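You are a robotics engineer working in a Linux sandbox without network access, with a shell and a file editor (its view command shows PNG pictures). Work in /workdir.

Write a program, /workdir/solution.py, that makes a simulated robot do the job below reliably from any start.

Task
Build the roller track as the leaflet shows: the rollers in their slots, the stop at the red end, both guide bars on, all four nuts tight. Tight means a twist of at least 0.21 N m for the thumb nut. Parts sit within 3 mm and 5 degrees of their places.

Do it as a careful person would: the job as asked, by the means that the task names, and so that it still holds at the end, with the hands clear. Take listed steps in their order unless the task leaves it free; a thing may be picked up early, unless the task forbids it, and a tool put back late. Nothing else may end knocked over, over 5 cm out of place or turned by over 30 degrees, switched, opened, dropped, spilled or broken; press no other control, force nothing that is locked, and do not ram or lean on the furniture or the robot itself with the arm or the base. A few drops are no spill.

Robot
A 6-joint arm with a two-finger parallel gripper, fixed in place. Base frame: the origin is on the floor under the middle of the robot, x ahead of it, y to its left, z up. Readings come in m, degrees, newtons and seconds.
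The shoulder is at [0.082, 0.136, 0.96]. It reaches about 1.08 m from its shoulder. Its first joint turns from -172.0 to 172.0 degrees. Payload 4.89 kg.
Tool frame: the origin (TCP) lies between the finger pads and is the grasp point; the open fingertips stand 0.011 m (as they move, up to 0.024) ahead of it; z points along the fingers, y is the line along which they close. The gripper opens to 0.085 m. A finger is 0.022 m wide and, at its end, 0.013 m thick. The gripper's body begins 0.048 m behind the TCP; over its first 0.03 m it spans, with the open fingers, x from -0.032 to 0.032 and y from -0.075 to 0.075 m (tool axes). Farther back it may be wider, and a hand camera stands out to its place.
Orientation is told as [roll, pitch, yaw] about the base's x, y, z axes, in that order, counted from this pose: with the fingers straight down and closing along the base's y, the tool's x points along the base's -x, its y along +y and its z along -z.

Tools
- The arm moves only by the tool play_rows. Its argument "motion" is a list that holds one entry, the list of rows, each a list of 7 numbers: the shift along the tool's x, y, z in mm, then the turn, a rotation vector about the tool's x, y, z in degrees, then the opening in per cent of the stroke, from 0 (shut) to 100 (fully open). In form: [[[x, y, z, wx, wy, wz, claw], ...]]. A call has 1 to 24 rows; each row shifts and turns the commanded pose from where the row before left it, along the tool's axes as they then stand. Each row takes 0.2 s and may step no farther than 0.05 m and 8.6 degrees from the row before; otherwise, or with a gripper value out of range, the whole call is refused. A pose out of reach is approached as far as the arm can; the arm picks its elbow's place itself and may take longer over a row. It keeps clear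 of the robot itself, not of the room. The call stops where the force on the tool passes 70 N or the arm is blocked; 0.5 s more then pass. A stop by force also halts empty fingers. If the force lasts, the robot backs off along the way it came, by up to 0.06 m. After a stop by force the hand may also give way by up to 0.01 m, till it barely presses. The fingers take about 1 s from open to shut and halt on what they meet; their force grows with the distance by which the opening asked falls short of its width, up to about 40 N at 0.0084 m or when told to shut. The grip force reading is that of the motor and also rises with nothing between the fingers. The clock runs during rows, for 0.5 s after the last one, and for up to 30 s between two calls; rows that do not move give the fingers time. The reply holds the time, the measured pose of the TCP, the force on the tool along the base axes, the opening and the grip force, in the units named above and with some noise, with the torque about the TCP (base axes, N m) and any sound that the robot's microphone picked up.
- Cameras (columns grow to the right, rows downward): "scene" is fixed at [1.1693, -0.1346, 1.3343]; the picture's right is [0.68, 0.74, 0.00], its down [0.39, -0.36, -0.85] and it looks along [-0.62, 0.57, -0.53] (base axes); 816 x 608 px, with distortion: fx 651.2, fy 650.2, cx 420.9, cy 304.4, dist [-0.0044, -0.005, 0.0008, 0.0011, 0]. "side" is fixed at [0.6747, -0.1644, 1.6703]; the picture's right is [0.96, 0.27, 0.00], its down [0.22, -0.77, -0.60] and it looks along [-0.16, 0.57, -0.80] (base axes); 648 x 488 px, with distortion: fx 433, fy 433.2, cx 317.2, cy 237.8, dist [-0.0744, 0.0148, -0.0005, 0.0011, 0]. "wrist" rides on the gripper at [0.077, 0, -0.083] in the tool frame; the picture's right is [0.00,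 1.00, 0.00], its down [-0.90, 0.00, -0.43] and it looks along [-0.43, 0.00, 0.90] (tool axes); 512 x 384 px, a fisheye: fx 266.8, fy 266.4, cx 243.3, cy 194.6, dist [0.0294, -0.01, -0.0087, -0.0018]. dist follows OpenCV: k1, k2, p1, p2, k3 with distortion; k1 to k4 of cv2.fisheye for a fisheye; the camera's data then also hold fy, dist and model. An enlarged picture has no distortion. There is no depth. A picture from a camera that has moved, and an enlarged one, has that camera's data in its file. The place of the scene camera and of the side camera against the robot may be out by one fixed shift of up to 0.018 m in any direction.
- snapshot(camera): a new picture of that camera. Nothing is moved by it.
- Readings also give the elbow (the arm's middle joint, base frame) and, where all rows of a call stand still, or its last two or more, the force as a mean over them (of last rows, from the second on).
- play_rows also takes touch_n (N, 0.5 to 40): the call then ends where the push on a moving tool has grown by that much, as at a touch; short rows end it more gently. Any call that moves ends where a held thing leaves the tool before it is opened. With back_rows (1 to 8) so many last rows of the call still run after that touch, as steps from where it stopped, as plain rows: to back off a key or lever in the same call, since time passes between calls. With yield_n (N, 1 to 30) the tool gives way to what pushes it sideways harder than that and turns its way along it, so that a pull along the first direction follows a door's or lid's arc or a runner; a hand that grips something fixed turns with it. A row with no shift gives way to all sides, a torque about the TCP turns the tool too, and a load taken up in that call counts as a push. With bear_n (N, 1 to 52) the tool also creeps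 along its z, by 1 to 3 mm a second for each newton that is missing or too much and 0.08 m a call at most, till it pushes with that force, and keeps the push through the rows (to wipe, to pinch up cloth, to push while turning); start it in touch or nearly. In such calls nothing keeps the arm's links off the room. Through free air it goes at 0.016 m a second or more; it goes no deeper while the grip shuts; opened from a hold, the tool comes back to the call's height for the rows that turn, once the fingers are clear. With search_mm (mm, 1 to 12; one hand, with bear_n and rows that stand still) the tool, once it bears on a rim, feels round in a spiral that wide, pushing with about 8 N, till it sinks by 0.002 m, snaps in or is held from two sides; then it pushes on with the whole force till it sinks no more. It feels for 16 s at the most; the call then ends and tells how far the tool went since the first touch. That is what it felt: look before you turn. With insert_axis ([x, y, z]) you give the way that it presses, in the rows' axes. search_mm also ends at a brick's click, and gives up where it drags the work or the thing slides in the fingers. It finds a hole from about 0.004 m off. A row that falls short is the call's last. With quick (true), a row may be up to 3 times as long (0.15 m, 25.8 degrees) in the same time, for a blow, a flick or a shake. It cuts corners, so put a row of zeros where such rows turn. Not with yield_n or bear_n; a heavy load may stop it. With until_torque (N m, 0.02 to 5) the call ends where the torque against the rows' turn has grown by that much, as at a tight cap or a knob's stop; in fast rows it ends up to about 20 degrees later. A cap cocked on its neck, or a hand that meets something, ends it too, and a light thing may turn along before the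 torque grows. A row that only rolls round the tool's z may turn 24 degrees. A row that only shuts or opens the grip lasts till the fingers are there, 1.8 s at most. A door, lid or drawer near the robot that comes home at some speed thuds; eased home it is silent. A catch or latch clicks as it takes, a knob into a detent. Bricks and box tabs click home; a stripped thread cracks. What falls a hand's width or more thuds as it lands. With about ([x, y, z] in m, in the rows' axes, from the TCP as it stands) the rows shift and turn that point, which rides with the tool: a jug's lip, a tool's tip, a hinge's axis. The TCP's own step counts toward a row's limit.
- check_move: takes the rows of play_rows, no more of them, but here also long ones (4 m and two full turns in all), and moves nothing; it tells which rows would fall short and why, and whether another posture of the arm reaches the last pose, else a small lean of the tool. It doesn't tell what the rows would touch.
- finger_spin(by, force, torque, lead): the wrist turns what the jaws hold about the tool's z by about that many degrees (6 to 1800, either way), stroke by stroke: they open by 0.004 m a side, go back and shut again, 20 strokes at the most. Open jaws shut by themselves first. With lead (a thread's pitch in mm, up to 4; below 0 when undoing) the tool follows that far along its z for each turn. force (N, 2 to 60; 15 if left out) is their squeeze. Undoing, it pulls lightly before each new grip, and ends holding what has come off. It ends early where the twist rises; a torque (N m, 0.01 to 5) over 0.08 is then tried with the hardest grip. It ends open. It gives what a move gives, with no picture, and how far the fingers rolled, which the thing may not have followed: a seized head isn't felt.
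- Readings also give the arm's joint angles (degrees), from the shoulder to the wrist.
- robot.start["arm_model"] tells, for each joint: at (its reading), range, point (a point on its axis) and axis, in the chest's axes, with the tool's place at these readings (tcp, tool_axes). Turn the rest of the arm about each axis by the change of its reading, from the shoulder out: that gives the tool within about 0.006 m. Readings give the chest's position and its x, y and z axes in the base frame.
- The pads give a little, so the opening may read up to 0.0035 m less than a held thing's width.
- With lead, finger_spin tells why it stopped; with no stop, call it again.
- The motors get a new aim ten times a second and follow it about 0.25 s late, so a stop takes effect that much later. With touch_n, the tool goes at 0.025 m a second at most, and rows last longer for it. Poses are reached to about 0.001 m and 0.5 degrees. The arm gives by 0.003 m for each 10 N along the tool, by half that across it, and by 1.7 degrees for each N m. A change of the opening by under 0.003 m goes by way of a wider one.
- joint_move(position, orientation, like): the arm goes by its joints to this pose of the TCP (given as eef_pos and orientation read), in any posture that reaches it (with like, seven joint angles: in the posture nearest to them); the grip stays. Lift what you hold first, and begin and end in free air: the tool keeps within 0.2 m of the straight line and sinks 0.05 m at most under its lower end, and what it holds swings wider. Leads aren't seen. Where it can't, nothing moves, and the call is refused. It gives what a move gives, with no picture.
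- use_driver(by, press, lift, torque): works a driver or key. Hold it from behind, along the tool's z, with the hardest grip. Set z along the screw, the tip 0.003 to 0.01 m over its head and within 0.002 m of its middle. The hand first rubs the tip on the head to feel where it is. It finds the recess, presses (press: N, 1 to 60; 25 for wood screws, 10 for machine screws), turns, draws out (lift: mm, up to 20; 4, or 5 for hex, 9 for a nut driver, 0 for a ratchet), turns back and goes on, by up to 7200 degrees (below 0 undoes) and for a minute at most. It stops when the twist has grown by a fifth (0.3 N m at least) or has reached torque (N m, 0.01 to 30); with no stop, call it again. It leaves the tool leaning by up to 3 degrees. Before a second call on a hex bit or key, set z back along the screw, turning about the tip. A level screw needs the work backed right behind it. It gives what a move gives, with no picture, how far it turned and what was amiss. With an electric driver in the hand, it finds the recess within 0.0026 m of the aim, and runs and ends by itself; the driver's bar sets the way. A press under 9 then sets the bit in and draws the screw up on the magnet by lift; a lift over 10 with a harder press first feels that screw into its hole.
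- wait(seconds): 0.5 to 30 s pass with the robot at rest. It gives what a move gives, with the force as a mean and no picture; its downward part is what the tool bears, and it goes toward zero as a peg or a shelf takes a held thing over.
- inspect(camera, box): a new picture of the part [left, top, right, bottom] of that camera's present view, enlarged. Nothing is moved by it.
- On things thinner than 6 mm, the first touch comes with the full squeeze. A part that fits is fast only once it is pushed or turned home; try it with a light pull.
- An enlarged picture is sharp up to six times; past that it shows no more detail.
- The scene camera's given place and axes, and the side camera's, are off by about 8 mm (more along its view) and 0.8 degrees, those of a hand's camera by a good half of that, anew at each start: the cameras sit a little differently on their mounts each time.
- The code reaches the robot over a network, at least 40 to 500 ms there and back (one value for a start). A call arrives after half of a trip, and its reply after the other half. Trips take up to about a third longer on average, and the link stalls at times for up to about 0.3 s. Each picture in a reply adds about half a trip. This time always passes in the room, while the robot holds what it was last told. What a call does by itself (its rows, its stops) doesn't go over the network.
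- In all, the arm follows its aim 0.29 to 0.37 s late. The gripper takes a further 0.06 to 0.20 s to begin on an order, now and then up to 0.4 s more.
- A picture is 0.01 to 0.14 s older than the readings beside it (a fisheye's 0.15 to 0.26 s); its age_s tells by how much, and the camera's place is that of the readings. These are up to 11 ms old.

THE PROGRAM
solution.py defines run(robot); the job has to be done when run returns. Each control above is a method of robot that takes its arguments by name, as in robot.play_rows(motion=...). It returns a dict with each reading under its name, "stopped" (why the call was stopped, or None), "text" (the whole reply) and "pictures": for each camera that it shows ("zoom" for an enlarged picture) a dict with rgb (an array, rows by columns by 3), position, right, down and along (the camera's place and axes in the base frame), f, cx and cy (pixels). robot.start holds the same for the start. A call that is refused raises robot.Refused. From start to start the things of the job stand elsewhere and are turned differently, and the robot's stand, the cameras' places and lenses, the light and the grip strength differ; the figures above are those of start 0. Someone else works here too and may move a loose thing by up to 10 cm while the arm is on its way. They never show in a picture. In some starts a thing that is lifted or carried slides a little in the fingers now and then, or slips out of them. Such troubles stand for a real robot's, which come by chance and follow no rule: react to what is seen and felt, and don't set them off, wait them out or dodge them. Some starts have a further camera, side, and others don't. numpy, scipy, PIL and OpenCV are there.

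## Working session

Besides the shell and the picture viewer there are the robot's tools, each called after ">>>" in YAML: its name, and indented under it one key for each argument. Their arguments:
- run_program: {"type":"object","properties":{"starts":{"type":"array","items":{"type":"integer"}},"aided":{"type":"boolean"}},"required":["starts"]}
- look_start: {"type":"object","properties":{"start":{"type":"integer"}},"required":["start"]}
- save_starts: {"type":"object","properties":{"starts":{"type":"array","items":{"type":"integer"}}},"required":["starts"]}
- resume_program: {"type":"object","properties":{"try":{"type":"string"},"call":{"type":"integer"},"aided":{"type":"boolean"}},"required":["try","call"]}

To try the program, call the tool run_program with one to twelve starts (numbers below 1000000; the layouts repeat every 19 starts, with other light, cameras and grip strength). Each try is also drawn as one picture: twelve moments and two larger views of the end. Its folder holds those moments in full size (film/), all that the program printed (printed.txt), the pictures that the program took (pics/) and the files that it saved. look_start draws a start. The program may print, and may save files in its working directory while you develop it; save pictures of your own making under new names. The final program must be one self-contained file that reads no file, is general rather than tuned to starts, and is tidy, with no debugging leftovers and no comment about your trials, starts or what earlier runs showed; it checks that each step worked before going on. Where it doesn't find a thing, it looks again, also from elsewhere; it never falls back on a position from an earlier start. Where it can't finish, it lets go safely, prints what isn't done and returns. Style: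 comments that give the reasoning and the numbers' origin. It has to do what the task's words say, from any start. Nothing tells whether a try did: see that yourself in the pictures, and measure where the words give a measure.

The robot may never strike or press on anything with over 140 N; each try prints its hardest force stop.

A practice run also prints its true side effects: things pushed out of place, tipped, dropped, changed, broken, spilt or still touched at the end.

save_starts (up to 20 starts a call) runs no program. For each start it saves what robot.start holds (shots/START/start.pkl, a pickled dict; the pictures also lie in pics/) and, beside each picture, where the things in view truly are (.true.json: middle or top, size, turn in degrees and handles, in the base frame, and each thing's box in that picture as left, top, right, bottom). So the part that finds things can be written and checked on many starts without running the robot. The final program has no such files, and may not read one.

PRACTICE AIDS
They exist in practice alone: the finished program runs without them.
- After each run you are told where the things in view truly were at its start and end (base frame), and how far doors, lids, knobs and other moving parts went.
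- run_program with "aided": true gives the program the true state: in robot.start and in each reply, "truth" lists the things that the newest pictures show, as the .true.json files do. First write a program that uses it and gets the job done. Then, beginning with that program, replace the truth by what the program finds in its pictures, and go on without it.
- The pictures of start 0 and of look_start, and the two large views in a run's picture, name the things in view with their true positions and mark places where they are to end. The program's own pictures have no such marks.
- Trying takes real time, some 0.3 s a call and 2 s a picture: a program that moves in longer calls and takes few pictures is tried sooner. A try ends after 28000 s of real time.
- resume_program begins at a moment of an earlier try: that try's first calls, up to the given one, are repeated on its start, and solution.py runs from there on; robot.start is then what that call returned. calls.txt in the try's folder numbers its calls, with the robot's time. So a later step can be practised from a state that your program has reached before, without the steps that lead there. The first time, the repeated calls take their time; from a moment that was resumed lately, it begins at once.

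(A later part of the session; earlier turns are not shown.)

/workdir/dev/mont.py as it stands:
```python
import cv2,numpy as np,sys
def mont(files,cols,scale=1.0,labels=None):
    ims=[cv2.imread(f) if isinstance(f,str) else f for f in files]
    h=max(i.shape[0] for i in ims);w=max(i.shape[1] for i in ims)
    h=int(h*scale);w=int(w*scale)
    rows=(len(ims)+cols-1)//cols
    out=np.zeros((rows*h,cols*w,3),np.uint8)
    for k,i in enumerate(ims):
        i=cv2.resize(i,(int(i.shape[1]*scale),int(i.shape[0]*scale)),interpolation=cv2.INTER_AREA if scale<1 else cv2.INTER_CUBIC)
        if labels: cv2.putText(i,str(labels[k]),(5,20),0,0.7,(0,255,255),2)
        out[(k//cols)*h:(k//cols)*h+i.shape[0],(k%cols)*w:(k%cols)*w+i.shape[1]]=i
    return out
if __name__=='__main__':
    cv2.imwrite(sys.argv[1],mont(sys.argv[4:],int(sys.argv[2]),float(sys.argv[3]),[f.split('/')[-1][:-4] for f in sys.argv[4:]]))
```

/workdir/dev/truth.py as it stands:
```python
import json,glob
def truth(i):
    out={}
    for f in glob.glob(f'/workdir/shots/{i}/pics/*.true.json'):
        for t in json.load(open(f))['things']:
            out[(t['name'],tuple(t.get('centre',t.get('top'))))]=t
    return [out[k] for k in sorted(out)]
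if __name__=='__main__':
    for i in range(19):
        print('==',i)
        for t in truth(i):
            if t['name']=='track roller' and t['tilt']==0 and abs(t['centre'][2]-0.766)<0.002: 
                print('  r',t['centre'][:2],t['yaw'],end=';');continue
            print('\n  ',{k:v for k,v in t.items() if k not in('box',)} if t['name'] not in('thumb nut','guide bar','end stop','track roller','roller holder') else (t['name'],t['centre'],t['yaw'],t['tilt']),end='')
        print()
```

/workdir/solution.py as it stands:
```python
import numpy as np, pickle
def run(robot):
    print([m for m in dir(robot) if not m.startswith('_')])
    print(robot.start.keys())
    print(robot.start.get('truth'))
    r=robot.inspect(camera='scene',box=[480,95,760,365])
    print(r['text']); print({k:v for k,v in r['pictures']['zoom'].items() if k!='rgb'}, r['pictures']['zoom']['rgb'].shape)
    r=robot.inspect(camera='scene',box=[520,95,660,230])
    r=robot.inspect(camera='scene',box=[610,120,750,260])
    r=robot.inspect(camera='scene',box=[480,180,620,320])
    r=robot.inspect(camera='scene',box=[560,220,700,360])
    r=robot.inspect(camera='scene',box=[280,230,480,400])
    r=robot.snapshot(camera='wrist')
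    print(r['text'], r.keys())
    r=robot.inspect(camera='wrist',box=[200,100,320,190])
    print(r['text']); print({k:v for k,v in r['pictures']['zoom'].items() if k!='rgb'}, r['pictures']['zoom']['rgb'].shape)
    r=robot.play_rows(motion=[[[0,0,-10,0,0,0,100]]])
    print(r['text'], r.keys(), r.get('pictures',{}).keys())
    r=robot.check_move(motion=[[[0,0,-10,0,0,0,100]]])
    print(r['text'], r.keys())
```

>>> run_program:
  starts: [1]
  aided: true

```text
start 1: the program ran to its end; ended at 7 s after 10 calls; force stops 0; side effects: none; picture: runs/003_start1/film.png
truly, at the start (base frame, m): track roller middle [0.179, 0.706, 0.756], turned -81.0 degrees; track roller middle [0.289, 0.677, 0.766], turned -42.0 degrees; track roller middle [0.33, 0.64, 0.766], turned -42.0 degrees; track roller middle [0.372, 0.602, 0.766], turned -42.0 degrees; track roller middle [0.711, 0.271, 0.766], turned -46.0 degrees; track roller middle [0.75, 0.231, 0.766], turned -46.0 degrees; track roller middle [0.79, 0.191, 0.766], turned -46.0 degrees; track roller middle [0.926, 0.143, 0.752], turned 123.0 degrees; end stop middle [0.475, 0.886, 0.761], turned 64.0 degrees; guide bar middle [0.706, 0.561, 0.748], turned -44.0 degrees; guide bar middle [0.643, 0.566, 0.748], turned -45.0 degrees; thumb nut middle [0.844, 0.369, 0.749], turned 45.0 degrees; thumb nut middle [0.878, 0.311, 0.749], turned -122.0 degrees; thumb nut middle [1.003, 0.482, 0.749], turned -88.0 degrees; thumb nut middle [0.955, 0.451, 0.749], turned 131.0 degrees; roller holder middle [0.31, 0.659, 0.755], turned -42.0 degrees
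truly, at the end (base frame, m): track roller middle [0.179, 0.706, 0.756], turned -81.0 degrees; track roller middle [0.289, 0.677, 0.766], turned -42.0 degrees; track roller middle [0.33, 0.64, 0.766], turned -42.0 degrees; track roller middle [0.372, 0.602, 0.766], turned -42.0 degrees; track roller middle [0.711, 0.271, 0.766], turned -46.0 degrees; track roller middle [0.75, 0.231, 0.766], turned -46.0 degrees; track roller middle [0.79, 0.191, 0.766], turned -46.0 degrees; track roller middle [0.926, 0.143, 0.752], turned 123.0 degrees; end stop middle [0.475, 0.886, 0.761], turned 64.0 degrees; guide bar middle [0.706, 0.561, 0.748], turned -44.0 degrees; guide bar middle [0.643, 0.566, 0.748], turned -45.0 degrees; thumb nut middle [0.844, 0.369, 0.749], turned 45.0 degrees; thumb nut middle [0.878, 0.311, 0.749], turned -122.0 degrees; thumb nut middle [1.003, 0.482, 0.749], turned -88.0 degrees; thumb nut middle [0.955, 0.451, 0.749], turned 131.0 degrees; roller holder middle [0.31, 0.659, 0.755], turned -42.0 degrees
042], 'yaw': 64.0, 'tilt': 0, 'foot_top_z': [0.74, 0.782]}, {'name': 'guide bar', 'centre': [0.706, 0.561, 0.748], 'size': [0.4, 0.02, 0.016], 'yaw': -44.0, 'tilt': 0, 'foot_top_z': [0.74, 0.756]}, {'name': 'guide bar', 'centre': [0.643, 0.566, 0.748], 'size': [0.4, 0.02, 0.016], 'yaw': -45.0, 'tilt': 0, 'foot_top_z': [0.74, 0.756]}, {'name': 'thumb nut', 'centre': [0.844, 0.369, 0.749], 'size': [0.028, 0.028, 0.018], 'yaw': 45.0, 'tilt': 0, 'foot_top_z': [0.74, 0.758]}, {'name': 'thumb nut', 'centre': [0.878, 0.311, 0.749], 'size': [0.028, 0.028, 0.018], 'yaw': -122.0, 'tilt': 0, 'foot_top_z': [0.74, 0.758]}, {'name': 'thumb nut', 'centre': [1.003, 0.482, 0.749], 'size': [0.028, 0.028, 0.018], 'yaw': -88.0, 'tilt': 0, 'foot_top_z': [0.74, 0.758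]}, {'name': 'thumb nut', 'centre': [0.955, 0.451, 0.749], 'size': [0.028, 0.028, 0.018], 'yaw': 131.0, 'tilt': 0, 'foot_top_z': [0.74, 0.758]}, {'name': 'roller holder', 'centre': [0.31, 0.659, 0.755], 'size': [0.2, 0.196, 0.03], 'yaw': -42.0, 'tilt': 0, 'foot_top_z': [0.74, 0.77]}]
2.24 times; it has an f, cx and cy of its own
{'position': array([ 1.0711, -0.3117,  1.2619]), 'right': array([0.8616, 0.5076, 0.    ]), 'down': array([ 0.2485, -0.4218, -0.8719]), 'along': array([-0.4426,  0.7513, -0.4896]), 'f': 1443.4, 'cx': -37.4, 'cy': 469.8, 'age_s': 0.069} (606, 816, 3)
taken dict_keys(['stopped', 'text', 'taken', 'truth', 'pictures'])
4.02 times; it has an f, cx and cy of its own
{'position': array([0.3195, 0.468 , 1.1635]), 'right': array([-4.e-04,  1.e+00,  7.e-04]), 'down': array([9.027e-01, 1.000e-04, 4.303e-01]), 'along': array([ 4.303e-01,  8.000e-04, -9.027e-01]), 'f': 1073.0, 'cx': 182.2, 'cy': 468.8, 'age_s': 0.187} (512, 512, 3)
time_s: 5.9
eef_pos: [0.3969, 0.4681, 1.0892]
orientation: [0.0, 0.0, 0.0]
contact_force: [1.3, -0.3, 1.0]
ft_torque: [0.01, 0.01, 0.01]
grip_width: 0.0851
finger_force: 0.1
joint angles: [40.8, 9.7, 0.0, 87.3, 97.0, 90.0, 40.8]
elbow: [0.1102, 0.0504, 1.3773]
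joints allow a turn about the tool's z of: [130.0, -210.0]
chest position: [-0.0001, -0.0001, 0.96]
chest axes: [[1.0, 0.0, 0.0], [0.0, 1.0, 0.0], [0.0, 0.0, 1.0]] dict_keys(['stopped', 'text', 'time_s', 'eef_pos', 'orientation', 'contact_force', 'ft_torque', 'grip_width', 'finger_force', 'joint angles', 'elbow', "joints allow a turn about the tool's z of", 'chest position', 'chest axes', 'truth', 'pictures']) dict_keys([])
every row is in reach dict_keys(['stopped', 'text', 'every row is in reach', 'truth', 'pictures'])
```

```bash
cd /workdir; ls -R runs/003_start1; head -c 900 runs/003_start1/printed.txt; cat runs/003_start1/calls.txt; python3 dev/mont.py view/a.png 3 0.8 runs/003_start1/pics/00[1-6]_zoom.png
```

```text
runs/003_start1:
calls.txt
film
film.png
pics
printed.txt
solution.py

runs/003_start1/film:
00_0s.png
01_0s.png
02_0s.png
03_6s.png
04_6s.png
05_6s.png
06_6s.png
07_6s.png
08_6s.png
09_7s.png
10_7s.png
11_7s.png

runs/003_start1/pics:
000_scene.json
000_scene.png
000_side.json
000_side.png
000_wrist.json
000_wrist.png
001_zoom.json
001_zoom.png
002_zoom.json
002_zoom.png
003_zoom.json
003_zoom.png
004_zoom.json
004_zoom.png
005_zoom.json
005_zoom.png
006_zoom.json
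006_zoom.png
007_wrist.json
007_wrist.png
008_zoom.json
008_zoom.png
['Refused', 'start']
dict_keys(['stopped', 'text', 'time_s', 'eef_pos', 'orientation', 'contact_force', 'ft_torque', 'grip_width', 'finger_force', 'joint angles', 'elbow', 'chest position', 'chest axes', 'truth', 'pictures', 'arm_model'])
[{'name': 'track roller', 'centre': [0.179, 0.706, 0.756], 'size': [0.025, 0.196, 0.025], 'yaw': -81.0, 'tilt': 4, 'foot_top_z': [0.738, 0.774]}, {'name': 'track roller', 'centre': [0.289, 0.677, 0.766], 'size': [0.025, 0.196, 0.025], 'yaw': -42.0, 'tilt': 0, 'foot_top_z': [0.754, 0.778]}, {'name': 'track roller', 'centre': [0.33, 0.64, 0.766], 'size': [0.025, 0.196, 0.025], 'yaw': -42.0, 'tilt': 0, 'foot_top_z': [0.754, 0.778]}, {'name': 'track roller', 'centre': [0.372, 0.602, 0.766], 'size': [0.025, 0.196, 0.025], 'yaw': -42.0, 'tilt': 0, 'foot_top_z': [0.754, 0.778]}, {'name': 'track roller', 'centre': [0.711, 0.271, 0.766], 'size': [0.025, 0.196, 01 0.2 s inspect
2 0.8 s inspect
3 1.5 s inspect
4 2.1 s inspect
5 2.7 s inspect
6 3.3 s inspect
7 3.9 s snapshot
8 4.5 s inspect
9 5.9 s play_rows
10 6.3 s check_move
```

View /workdir/view/a.png

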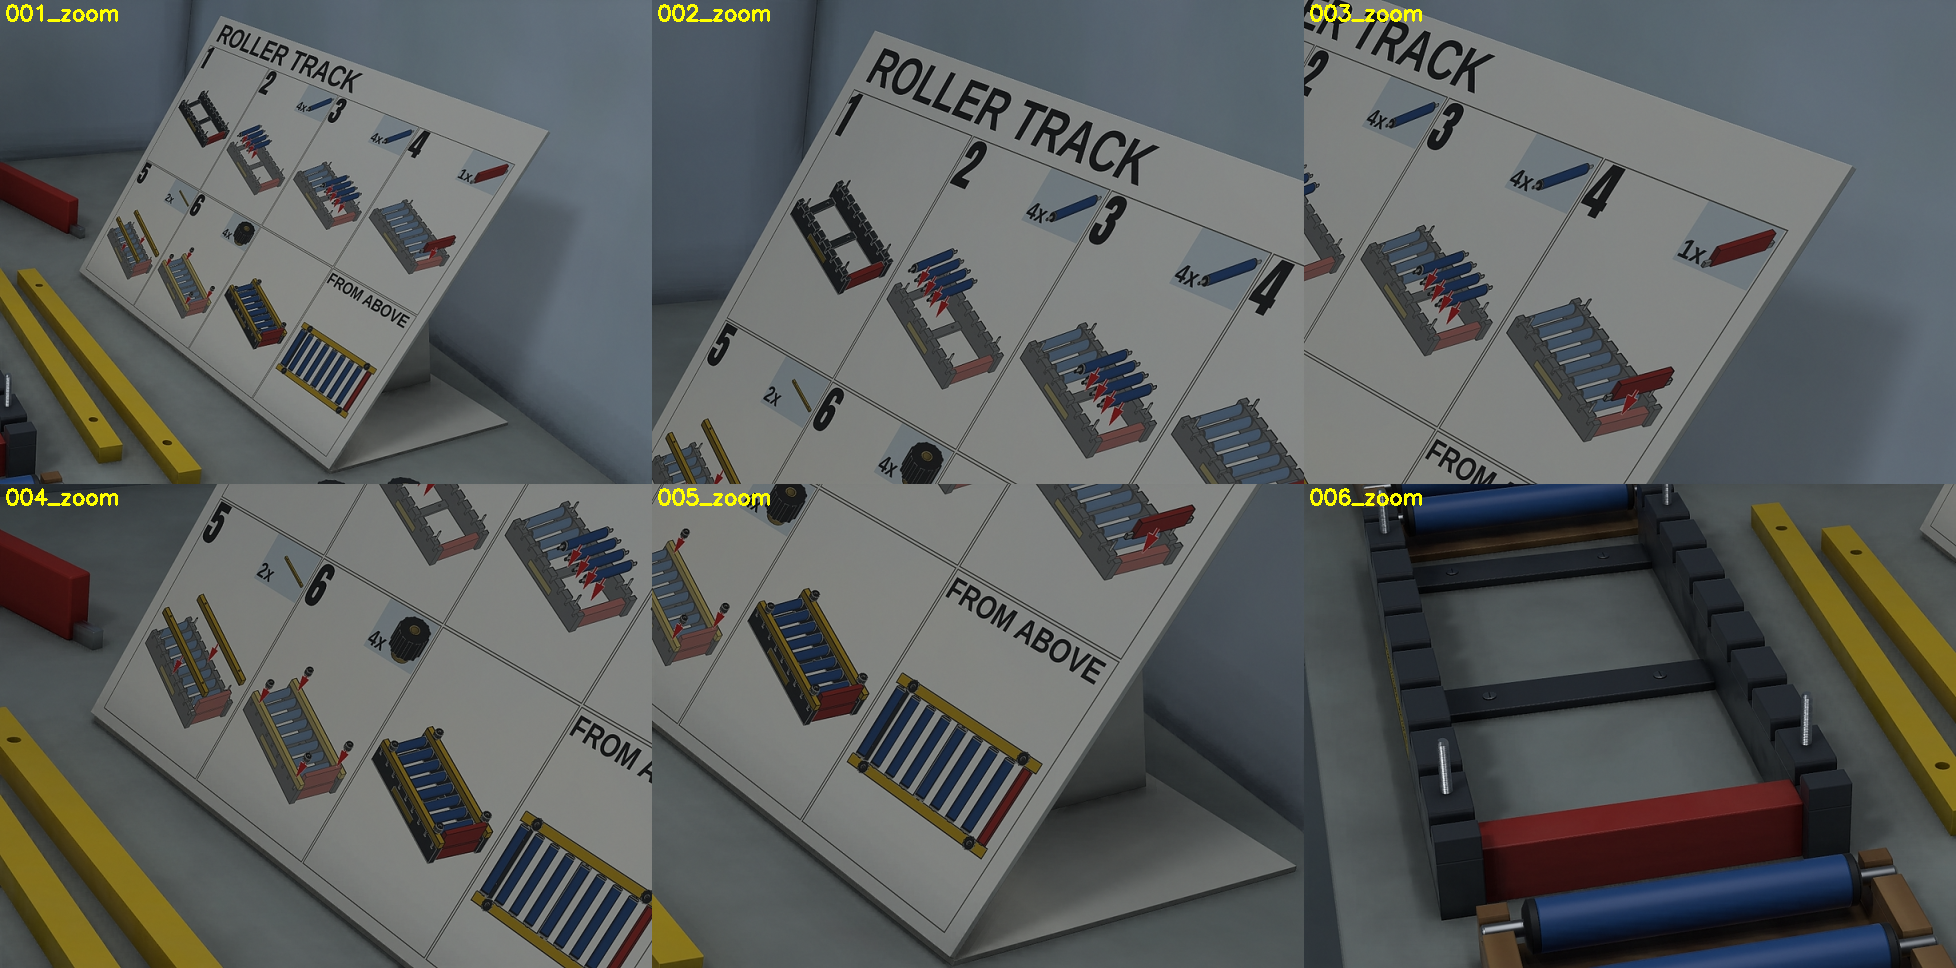

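View /workdir/runs/003_start1/film.png

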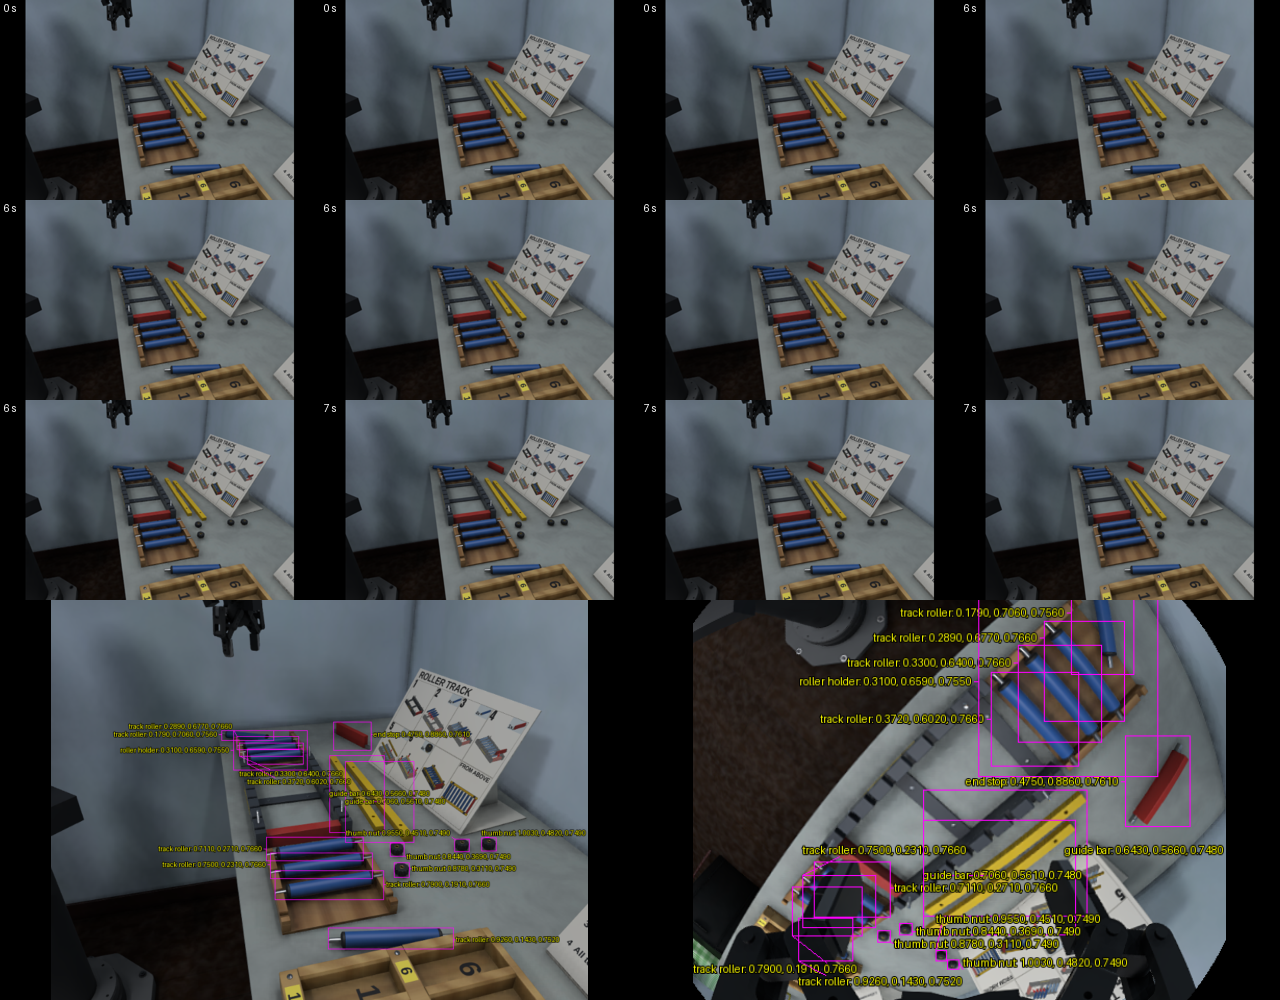

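```bash
cd /workdir
cat > dev/base.py <<'E'
import numpy as np, pickle, cv2
from scipy.spatial.transform import Rotation as Rot
DOWN=np.diag([-1.,1.,-1.])
def Rrpy(o): return Rot.from_euler('xyz',o,degrees=True).as_matrix()@DOWN
def Ryaw(y,tilt=0): return Rrpy([0,0,y])@Rot.from_euler('y',tilt,degrees=True).as_matrix()
class Arm:
    def __init__(s,robot):
        s.r=robot; s.last=robot.start; s.g=100; s.log=[]
    @property
    def p(s): return np.array(s.last['eef_pos'])
    @property
    def R(s): return Rrpy(s.last['orientation'])
    def rows(s,rows,**k):
        for i in range(0,len(rows),24):
            s.last=s.r.play_rows(motion=[[list(map(float,r)) for r in rows[i:i+24]]],**k)
            if s.last['stopped']: break
        l=s.last
        print('t',l['time_s'],l['eef_pos'],l['orientation'],'F',l['contact_force'],'T',l['ft_torque'],'g',l['grip_width'],l['finger_force'],l['stopped'] or '',{k:v for k,v in l.items() if k not in('stopped','text','time_s','eef_pos','orientation','contact_force','ft_torque','grip_width','finger_force','joint angles','elbow',"joints allow a turn about the tool's z of",'chest position','chest axes','truth','pictures')})
        return s.last
    def go(s,p=None,R=None,g=None,step=0.045,hold=0,**k):
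        p0,R0=s.p,s.R
        p=p0 if p is None else np.array(p,float); R=R0 if R is None else R
        if g is not None: s.g=g
        w=Rot.from_matrix(R0.T@R).as_rotvec()
        n=max(1,int(np.ceil(max(np.linalg.norm(p-p0)/step,np.degrees(np.linalg.norm(w))/8.4))))
        rows=[]
        for i in range(n):
            Ri=R0@Rot.from_rotvec(w*i/n).as_matrix()
            rows.append([*(Ri.T@(p-p0)/n*1000),*np.degrees(w/n),s.g])
        rows+=[[0,0,0,0,0,0,s.g]]*hold
        return s.rows(rows,**k)
    def grip(s,g):
        s.g=g; return s.rows([[0,0,0,0,0,0,g]])
    def snap(s,c='wrist'):
        p=s.r.snapshot(camera=c)['pictures'][c]; s.log.append((dict(s.last,pictures=None),p,c)); return p
    def zoom(s,box,c='wrist'):
        p=s.r.inspect(camera=c,box=[int(b) for b in box])['pictures']['zoom']; s.log.append((dict(s.last,pictures=None),p,c)); return p
    def zoom_at(s,P,half,c='wrist'):
        cam=dict(s.r.start['pictures'][c])
        if c=='wrist':
            R0=Rrpy(s.r.start['orientation']);p0=np.array(s.r.start['eef_pos'])
            M=s.R@R0.T
            cam['position']=s.p+M@(cam['position']-p0)
            for k in('right','down','along'): cam[k]=M@cam[k]
        u=proj(cam,np.array([P]))[0]
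        H,W=cam['rgb'].shape[:2]
        u=np.clip(u,[half,half],[W-half,H-half])
        return s.zoom([u[0]-half,u[1]-half,u[0]+half,u[1]+half],c)
    def save(s): pickle.dump(s.log,open('log.pkl','wb'))
def proj(c,P):
    Q=(np.asarray(P,float)-c['position'])@np.array([c['right'],c['down'],c['along']]).T
    m=c.get('model');fy=c.get('fy',c['f'])
    if m=='fisheye':
        r=np.hypot(Q[...,0],Q[...,1]);t=np.arctan2(r,Q[...,2]);k=c['dist']
        d=t*(1+k[0]*t**2+k[1]*t**4+k[2]*t**6+k[3]*t**8)/np.maximum(r,1e-9)
        x,y=Q[...,0]*d,Q[...,1]*d
    else:
        x,y=Q[...,0]/Q[...,2],Q[...,1]/Q[...,2]
        if m=='radial':
            k1,k2,p1,p2,k3=c['dist'];r2=x*x+y*y;d=1+k1*r2+k2*r2**2+k3*r2**3
            x,y=x*d+2*p1*x*y+p2*(r2+2*x*x),y*d+p1*(r2+2*y*y)+2*p2*x*y
    return np.stack([c['f']*x+c['cx'],fy*y+c['cy']],-1)
E
cat > dev/p1.py <<'E'
def run(robot):
    a=Arm(robot)
    C=np.array([0.535,0.445,0.78]);u=np.array([1,-1,0])/2**.5;v=np.array([1,1,0])/2**.5
    a.go(C+[0,0,0.25],Ryaw(45)); a.go(C+[0,0,0.25],Ryaw(45)); a.go(C+[0,0,0.25],Ryaw(45))
    for i in range(3): a.grip(100)
    a.snap(); a.zoom([100,20,400,320])
    for su in(1,0,-1):
      for sv in (-1,1):
        P=C+u*0.15*su+v*0.087*sv
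        a.go(P+v*0.05+[0,0,0.10],Ryaw(45),hold=1)
        a.zoom_at(P,90)
    for su in(1,-1):
      for sv in (-1,1):
        P=C+u*0.15*su+v*0.087*sv
        a.go(P-v*0.08+[0,0,0.07],Ryaw(45),hold=1)
        a.zoom_at(P,55)
    for P in ([0.844,0.369,0.749],[0.475,0.886,0.761],[0.643+0.12,0.566-0.12,0.75],[0.643-0.12,0.566+0.12,0.75]):
        P=np.array(P)
        a.go([*a.p[:2],0.9],Ryaw(45))
        a.go(P-v*0.03+[0,0,0.12],Ryaw(45),hold=1)
        a.zoom_at(P,60 if P[1]<0.8 else 120)
    a.save()
E
cat dev/base.py dev/p1.py > solution.py; python3 -c "
import sys;sys.path.insert(0,'dev')
from truth import *
for i in range(19):
    print(i,[(t['name'][:3],t['centre'][:2],t['yaw']) for t in truth(i) if t['name'] in('guide bar','thumb nut','leaflet')], set(t['tilt'] for t in truth(i) if t['name'] in('guide bar','thumb nut')))
"
```

```text
0 [('gui', [0.56, 0.616], -46.0), ('gui', [0.576, 0.534], -46.0), ('thu', [0.785, 0.46], 136.0), ('thu', [0.789, 0.366], -119.0), ('thu', [0.805, 0.295], -49.0), ('thu', [0.94, 0.514], -5.0)] {0}
1 [('gui', [0.643, 0.566], -45.0), ('gui', [0.706, 0.561], -44.0), ('thu', [0.844, 0.369], 45.0), ('thu', [0.878, 0.311], -122.0), ('thu', [0.955, 0.451], 131.0), ('thu', [1.003, 0.482], -88.0)] {0}
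2 [('gui', [0.532, 0.552], -50.0), ('gui', [0.599, 0.61], 139.0), ('thu', [0.709, 0.372], -108.0), ('thu', [0.78, 0.427], -30.0), ('thu', [0.848, 0.347], -178.0), ('thu', [0.907, 0.226], -130.0)] {0}
3 [('gui', [0.61, 0.56], -45.0), ('gui', [0.655, 0.644], -41.0), ('thu', [0.705, 0.377], -58.0), ('thu', [0.778, 0.385], -137.0), ('thu', [0.834, 0.447], -6.0), ('thu', [0.861, 0.328], -127.0)] {0}
4 [('gui', [0.52, 0.565], -43.0), ('gui', [0.649, 0.607], 138.0), ('thu', [0.653, 0.513], -176.0), ('thu', [0.732, 0.411], -50.0), ('thu', [0.736, 0.345], -146.0), ('thu', [0.842, 0.506], 163.0)] {0}
5 [('gui', [0.421, 0.462], -45.0), ('gui', [0.449, 0.553], -44.0), ('thu', [0.632, 0.37], -68.0), ('thu', [0.708, 0.3], -27.0), ('thu', [0.728, 0.183], -90.0), ('thu', [0.777, 0.248], -88.0)] {0}
6 [('gui', [0.498, 0.455], -48.0), ('gui', [0.567, 0.492], -42.0), ('thu', [0.664, 0.274], -139.0), ('thu', [0.744, 0.326], -151.0), ('thu', [0.75, 0.229], -130.0), ('thu', [0.795, 0.278], -94.0)] {0}
7 [('gui', [0.442, 0.566], -49.0), ('gui', [0.538, 0.574], -44.0), ('thu', [0.614, 0.405], -136.0), ('thu', [0.727, 0.365], 14.0), ('thu', [0.758, 0.556], -149.0), ('thu', [0.797, 0.304], -1.0)] {0}
8 [('gui', [0.461, 0.517], -47.0), ('gui', [0.521, 0.552], -50.0), ('thu', [0.651, 0.335], -112.0), ('thu', [0.698, 0.26], 135.0), ('thu', [0.759, 0.358], 126.0), ('thu', [0.84, 0.236], 42.0)] {0}
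9 [('gui', [0.629, 0.566], -47.0), ('gui', [0.651, 0.644], -50.0), ('thu', [0.791, 0.397], -42.0), ('thu', [0.842, 0.425], -112.0), ('thu', [0.897, 0.267], -56.0), ('thu', [0.931, 0.447], -36.0)] {0}
10 [('gui', [0.487, 0.471], -47.0), ('gui', [0.61, 0.444], -42.0), ('thu', [0.711, 0.249], -108.0), ('thu', [0.786, 0.401], 9.0), ('thu', [0.788, 0.181], 109.0), ('thu', [0.857, 0.137], 176.0)] {0}
11 [('gui', [0.35, 0.576], -46.0), ('gui', [0.416, 0.585], -45.0), ('thu', [0.509, 0.309], -44.0), ('thu', [0.551, 0.334], -152.0), ('thu', [0.65, 0.259], 85.0), ('thu', [0.737, 0.312], 140.0)] {0}
12 [('gui', [0.629, 0.548], -48.0), ('gui', [0.67, 0.585], -45.0), ('thu', [0.831, 0.401], -142.0), ('thu', [0.849, 0.338], -14.0), ('thu', [0.887, 0.285], -135.0), ('thu', [0.94, 0.522], -141.0)] {0}
13 [('gui', [0.539, 0.666], -49.0), ('gui', [0.581, 0.734], 129.0), ('thu', [0.747, 0.426], -144.0), ('thu', [0.808, 0.499], -176.0), ('thu', [0.813, 0.418], 53.0), ('thu', [0.849, 0.332], -117.0)] {0}
14 [('gui', [0.513, 0.52], -48.0), ('gui', [0.575, 0.553], -48.0), ('lea', [0.669, 0.716], -55.0), ('thu', [0.739, 0.299], -162.0), ('thu', [0.747, 0.368], -77.0), ('thu', [0.831, 0.402], 81.0), ('thu', [0.913, 0.336], 51.0)] {0}
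15 [('gui', [0.391, 0.53], 123.0), ('gui', [0.471, 0.577], 132.0), ('thu', [0.589, 0.346], -111.0), ('thu', [0.668, 0.384], -146.0), ('thu', [0.69, 0.179], 132.0), ('thu', [0.737, 0.408], 59.0)] {0}
16 [('gui', [0.507, 0.412], -45.0), ('gui', [0.541, 0.486], -44.0), ('thu', [0.701, 0.289], -127.0), ('thu', [0.777, 0.242], 102.0), ('thu', [0.783, 0.359], 162.0), ('thu', [0.794, 0.177], -24.0)] {0}
17 [('gui', [0.445, 0.565], -39.0), ('gui', [0.554, 0.579], -44.0), ('thu', [0.691, 0.353], 112.0), ('thu', [0.704, 0.296], 128.0), ('thu', [0.78, 0.475], -35.0), ('thu', [0.825, 0.378], 176.0)] {0}
18 [('gui', [0.539, 0.566], -42.0), ('gui', [0.634, 0.59], -47.0), ('thu', [0.729, 0.419], 138.0), ('thu', [0.816, 0.335], -113.0), ('thu', [0.842, 0.425], -9.0), ('thu', [0.905, 0.478], 34.0)] {0}
```

>>> run_program:
  starts: [1]

```text
start 1: the program ran to its end; ended at 63 s after 40 calls; force stops 0; side effects: none; picture: runs/004_start1/film.png
truly, at the start (base frame, m): track roller middle [0.179, 0.706, 0.756], turned -81.0 degrees; track roller middle [0.289, 0.677, 0.766], turned -42.0 degrees; track roller middle [0.33, 0.64, 0.766], turned -42.0 degrees; track roller middle [0.372, 0.602, 0.766], turned -42.0 degrees; track roller middle [0.711, 0.271, 0.766], turned -46.0 degrees; track roller middle [0.75, 0.231, 0.766], turned -46.0 degrees; track roller middle [0.79, 0.191, 0.766], turned -46.0 degrees; track roller middle [0.926, 0.143, 0.752], turned 123.0 degrees; end stop middle [0.475, 0.886, 0.761], turned 64.0 degrees; guide bar middle [0.706, 0.561, 0.748], turned -44.0 degrees; guide bar middle [0.643, 0.566, 0.748], turned -45.0 degrees; thumb nut middle [0.844, 0.369, 0.749], turned 45.0 degrees; thumb nut middle [0.878,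 0.311, 0.749], turned -122.0 degrees; thumb nut middle [1.003, 0.482, 0.749], turned -88.0 degrees; thumb nut middle [0.955, 0.451, 0.749], turned 131.0 degrees; roller holder middle [0.31, 0.659, 0.755], turned -42.0 degrees
truly, at the end (base frame, m): track roller middle [0.179, 0.706, 0.756], turned -81.0 degrees; track roller middle [0.289, 0.677, 0.766], turned -42.0 degrees; track roller middle [0.33, 0.64, 0.766], turned -42.0 degrees; track roller middle [0.372, 0.602, 0.766], turned -42.0 degrees; track roller middle [0.711, 0.271, 0.766], turned -46.0 degrees; track roller middle [0.75, 0.231, 0.766], turned -46.0 degrees; track roller middle [0.79, 0.191, 0.766], turned -46.0 degrees; track roller middle [0.926, 0.143, 0.752], turned 123.0 degrees; end stop middle [0.475, 0.886, 0.761], turned 64.0 degrees; guide bar middle [0.706, 0.561, 0.748], turned -44.0 degrees; guide bar middle [0.643, 0.566, 0.748], turned -45.0 degrees; thumb nut middle [0.844, 0.369, 0.749], turned 45.0 degrees; thumb nut middle [0.878, 0.311, 0.749], turned -122.0 degrees; thumb nut middle [1.003, 0.482, 0.749], turned -88.0 degrees; thumb nut middle [0.955, 0.451, 0.749], turned 131.0 degrees; roller holder middle [0.31, 0.659, 0.755], turned -42.0 degrees
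1] g 0.0851 0.0  {}
t 5.9 [0.5347, 0.445, 1.0296] [0.1, -0.5, 44.8] F [0.4, -0.1, -0.9] T [0.0, -0.01, -0.02] g 0.0851 0.0  {'mean force': [0.16, 0.2, 0.33]}
t 7.1 [0.5347, 0.445, 1.0296] [0.1, -0.5, 44.8] F [0.9, -0.4, 0.9] T [0.0, -0.01, 0.0] g 0.0851 0.0  {'mean force': [0.12, -0.09, -0.33]}
t 8.5 [0.5347, 0.445, 1.0296] [0.1, -0.5, 44.8] F [0.3, -0.4, 0.1] T [0.02, -0.02, 0.0] g 0.0851 0.1  {'mean force': [-0.14, -0.12, -0.07]}
t 11.9 [0.6158, 0.3134, 0.8805] [-0.1, 0.2, 44.8] F [0.4, -1.1, -0.1] T [-0.03, 0.0, -0.01] g 0.0851 0.0  {}
t 14.6 [0.7344, 0.4343, 0.8793] [0.0, 0.1, 45.2] F [0.4, 0.0, -0.7] T [0.03, 0.01, 0.0] g 0.0851 0.1  {}
t 17.8 [0.5099, 0.4194, 0.88] [0.0, 0.0, 45.2] F [-0.7, -0.3, 0.8] T [-0.03, 0.02, 0.03] g 0.0851 0.1  {}
t 20.5 [0.6318, 0.5402, 0.881] [-0.2, 0.0, 44.7] F [0.2, 0.2, -0.3] T [0.01, 0.01, -0.01] g 0.0851 0.1  {}
t 23.6 [0.4032, 0.5233, 0.8787] [0.3, -0.1, 45.1] F [0.6, -0.1, -0.4] T [0.0, 0.01, 0.0] g 0.0851 0.0  {}
t 26.2 [0.5278, 0.6491, 0.8806] [0.1, -0.1, 45.2] F [0.6, -0.8, 0.6] T [0.01, 0.0, -0.01] g 0.0851 0.1  {}
t 30.1 [0.5195, 0.2201, 0.8523] [-0.3, 0.0, 44.7] F [-0.7, 0.2, 0.5] T [-0.03, -0.04, -0.03] g 0.0851 0.1  {}
t 32.8 [0.6458, 0.3461, 0.85] [0.1, 0.3, 45.1] F [0.1, 0.4, 0.4] T [0.03, -0.02, 0.0] g 0.0851 0.1  {}
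t 36.2 [0.3126, 0.4327, 0.8485] [0.0, 0.0, 45.1] F [-0.1, -0.3, 0.3] T [-0.01, 0.02, -0.01] g 0.0851 0.1  {}
t 38.9 [0.4347, 0.5555, 0.8496] [0.0, 0.2, 45.1] F [0.3, 0.5, -0.3] T [0.03, 0.0, 0.0] g 0.0851 0.0  {}
t 41.0 [0.4323, 0.555, 0.9008] [-0.1, -0.4, 45.1] F [-0.2, 0.4, -0.7] T [0.03, 0.01, -0.03] g 0.0851 0.0  {}
t 44.2 [0.823, 0.347, 0.8692] [0.0, 0.1, 44.7] F [0.1, -0.7, -0.2] T [0.01, 0.04, 0.03] g 0.0851 0.0  {}
t 46.1 [0.8222, 0.3479, 0.9013] [0.0, 0.0, 45.1] F [-0.4, -0.1, -0.1] T [0.01, 0.0, -0.01] g 0.0851 0.1  {}
t 51.0 [0.5021, 0.7965, 0.8826] [0.0, -0.2, 44.7] F [-0.2, 0.8, 0.9] T [-0.03, 0.0, -0.01] g 0.0851 0.1  {'out of reach, approached as far as the arm can': 'row 14 (row 14: joint 3 at its end (1 is at the shoulder); short by 0.039 m and 0.0 degrees)'}
t 52.8 [0.5012, 0.7938, 0.9] [0.0, -0.4, 45.2] F [0.0, 0.1, 0.1] T [0.01, 0.01, -0.05] g 0.0851 0.0  {}
t 56.9 [0.7411, 0.4268, 0.8699] [0.1, 0.1, 45.2] F [0.2, 0.1, -0.3] T [0.0, 0.03, -0.01] g 0.0851 0.0  {}
t 58.7 [0.7408, 0.4279, 0.8985] [0.1, 0.0, 44.7] F [-0.9, -0.3, 0.5] T [-0.02, -0.05, 0.0] g 0.0851 0.0  {}
t 62.4 [0.5002, 0.6651, 0.8719] [0.0, 0.1, 45.2] F [0.0, -0.4, 0.7] T [0.01, 0.02, 0.02] g 0.0851 0.0  {}
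```

```bash
cd /workdir; head -5 runs/004_start1/printed.txt; ls runs/004_start1 runs/004_start1/pics | head -50 | tr '\n' ' '; python3 dev/mont.py view/a.png 4 0.95 runs/004_start1/pics/00[1-8]_*.png;  python3 dev/mont.py view/b.png 4 0.95 runs/004_start1/pics/009_*.png runs/004_start1/pics/01[0-6]_*.png
```

```text
t 2.3 [0.535, 0.4452, 1.0295] [0.3, 0.1, 44.9] F [0.5, 0.2, 0.3] T [0.04, 0.03, -0.02] g 0.0851 0.1  {}
t 3.5 [0.5351, 0.445, 1.0304] [-0.3, 0.1, 45.3] F [-1.1, -0.2, 0.7] T [-0.01, -0.01, 0.0] g 0.0851 0.1  {}
t 4.7 [0.5348, 0.445, 1.0296] [0.1, -0.5, 44.8] F [0.2, 1.2, 0.5] T [0.01, -0.02, 0.01] g 0.0851 0.0  {}
t 5.9 [0.5347, 0.445, 1.0296] [0.1, -0.5, 44.8] F [0.4, -0.1, -0.9] T [0.0, -0.01, -0.02] g 0.0851 0.0  {'mean force': [0.16, 0.2, 0.33]}
t 7.1 [0.5347, 0.445, 1.0296] [0.1, -0.5, 44.8] F [0.9, -0.4, 0.9] T [0.0, -0.01, 0.0] g 0.0851 0.0  {'mean force': [0.12, -0.09, -0.33]}
runs/004_start1: calls.txt film film.png log.pkl pics printed.txt solution.py  runs/004_start1/pics: 000_scene.json 000_scene.png 000_side.json 000_side.png 000_wrist.json 000_wrist.png 008_wrist.json 008_wrist.png 009_zoom.json 009_zoom.png 012_zoom.json 012_zoom.png 014_zoom.json 014_zoom.png 017_zoom.json 017_zoom.png 019_zoom.json 019_zoom.png 022_zoom.json 022_zoom.png 024_zoom.json 024_zoom.png 027_zoom.json 027_zoom.png 029_zoom.json 029_zoom.png 032_zoom.json 032_zoom.png 034_zoom.json 034_zoom.png 038_zoom.json 038_zoom.png 042_zoom.json 042_zoom.png 046_zoom.json 046_zoom.png 050_zoom.json 050_zoom.png 
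```

View /workdir/view/a.png

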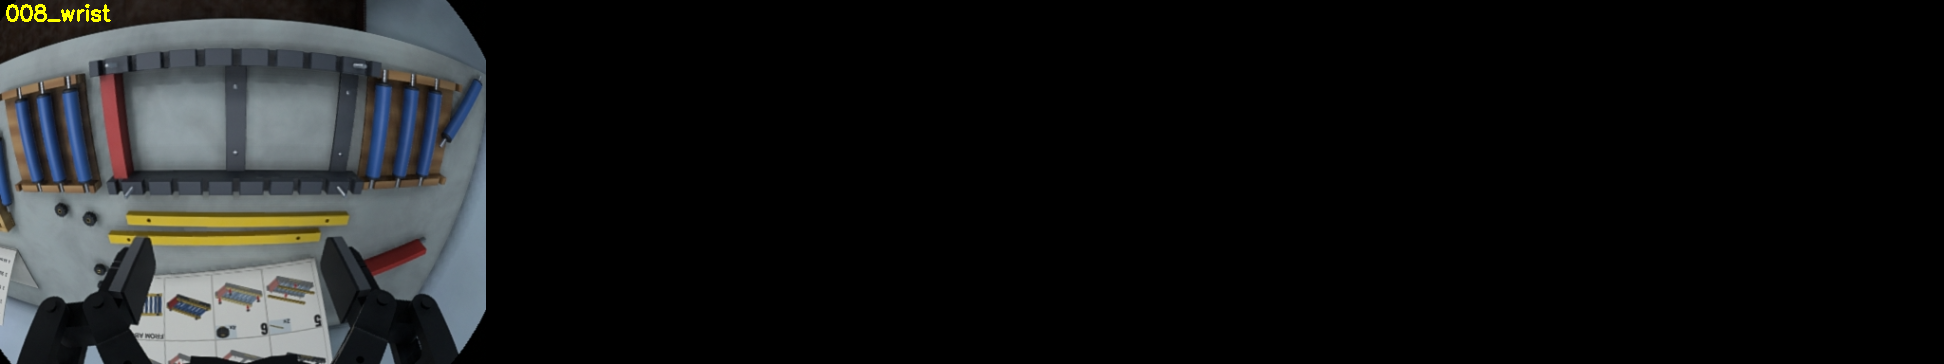

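View /workdir/view/b.png

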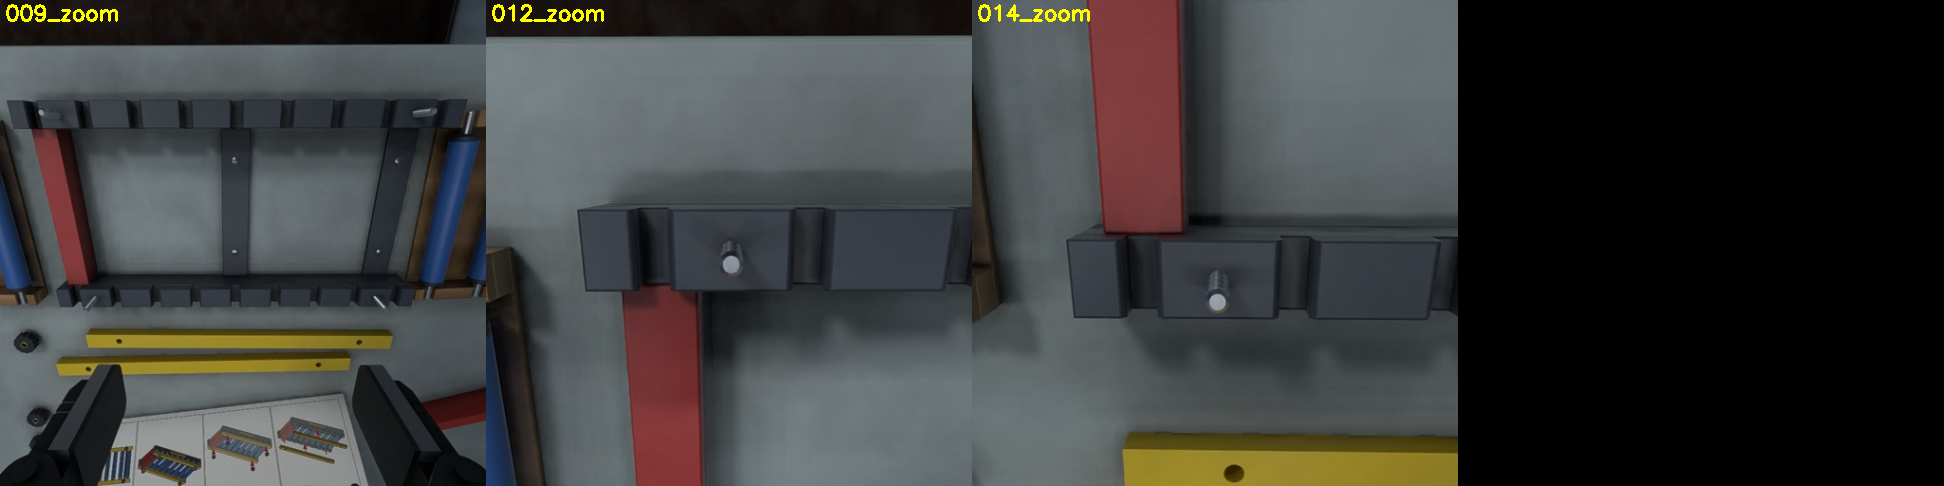

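```bash
cd /workdir; python3 dev/mont.py view/a.png 4 0.95 $(ls runs/004_start1/pics/*zoom.png | tail -12)
```

```text
(no output)
```

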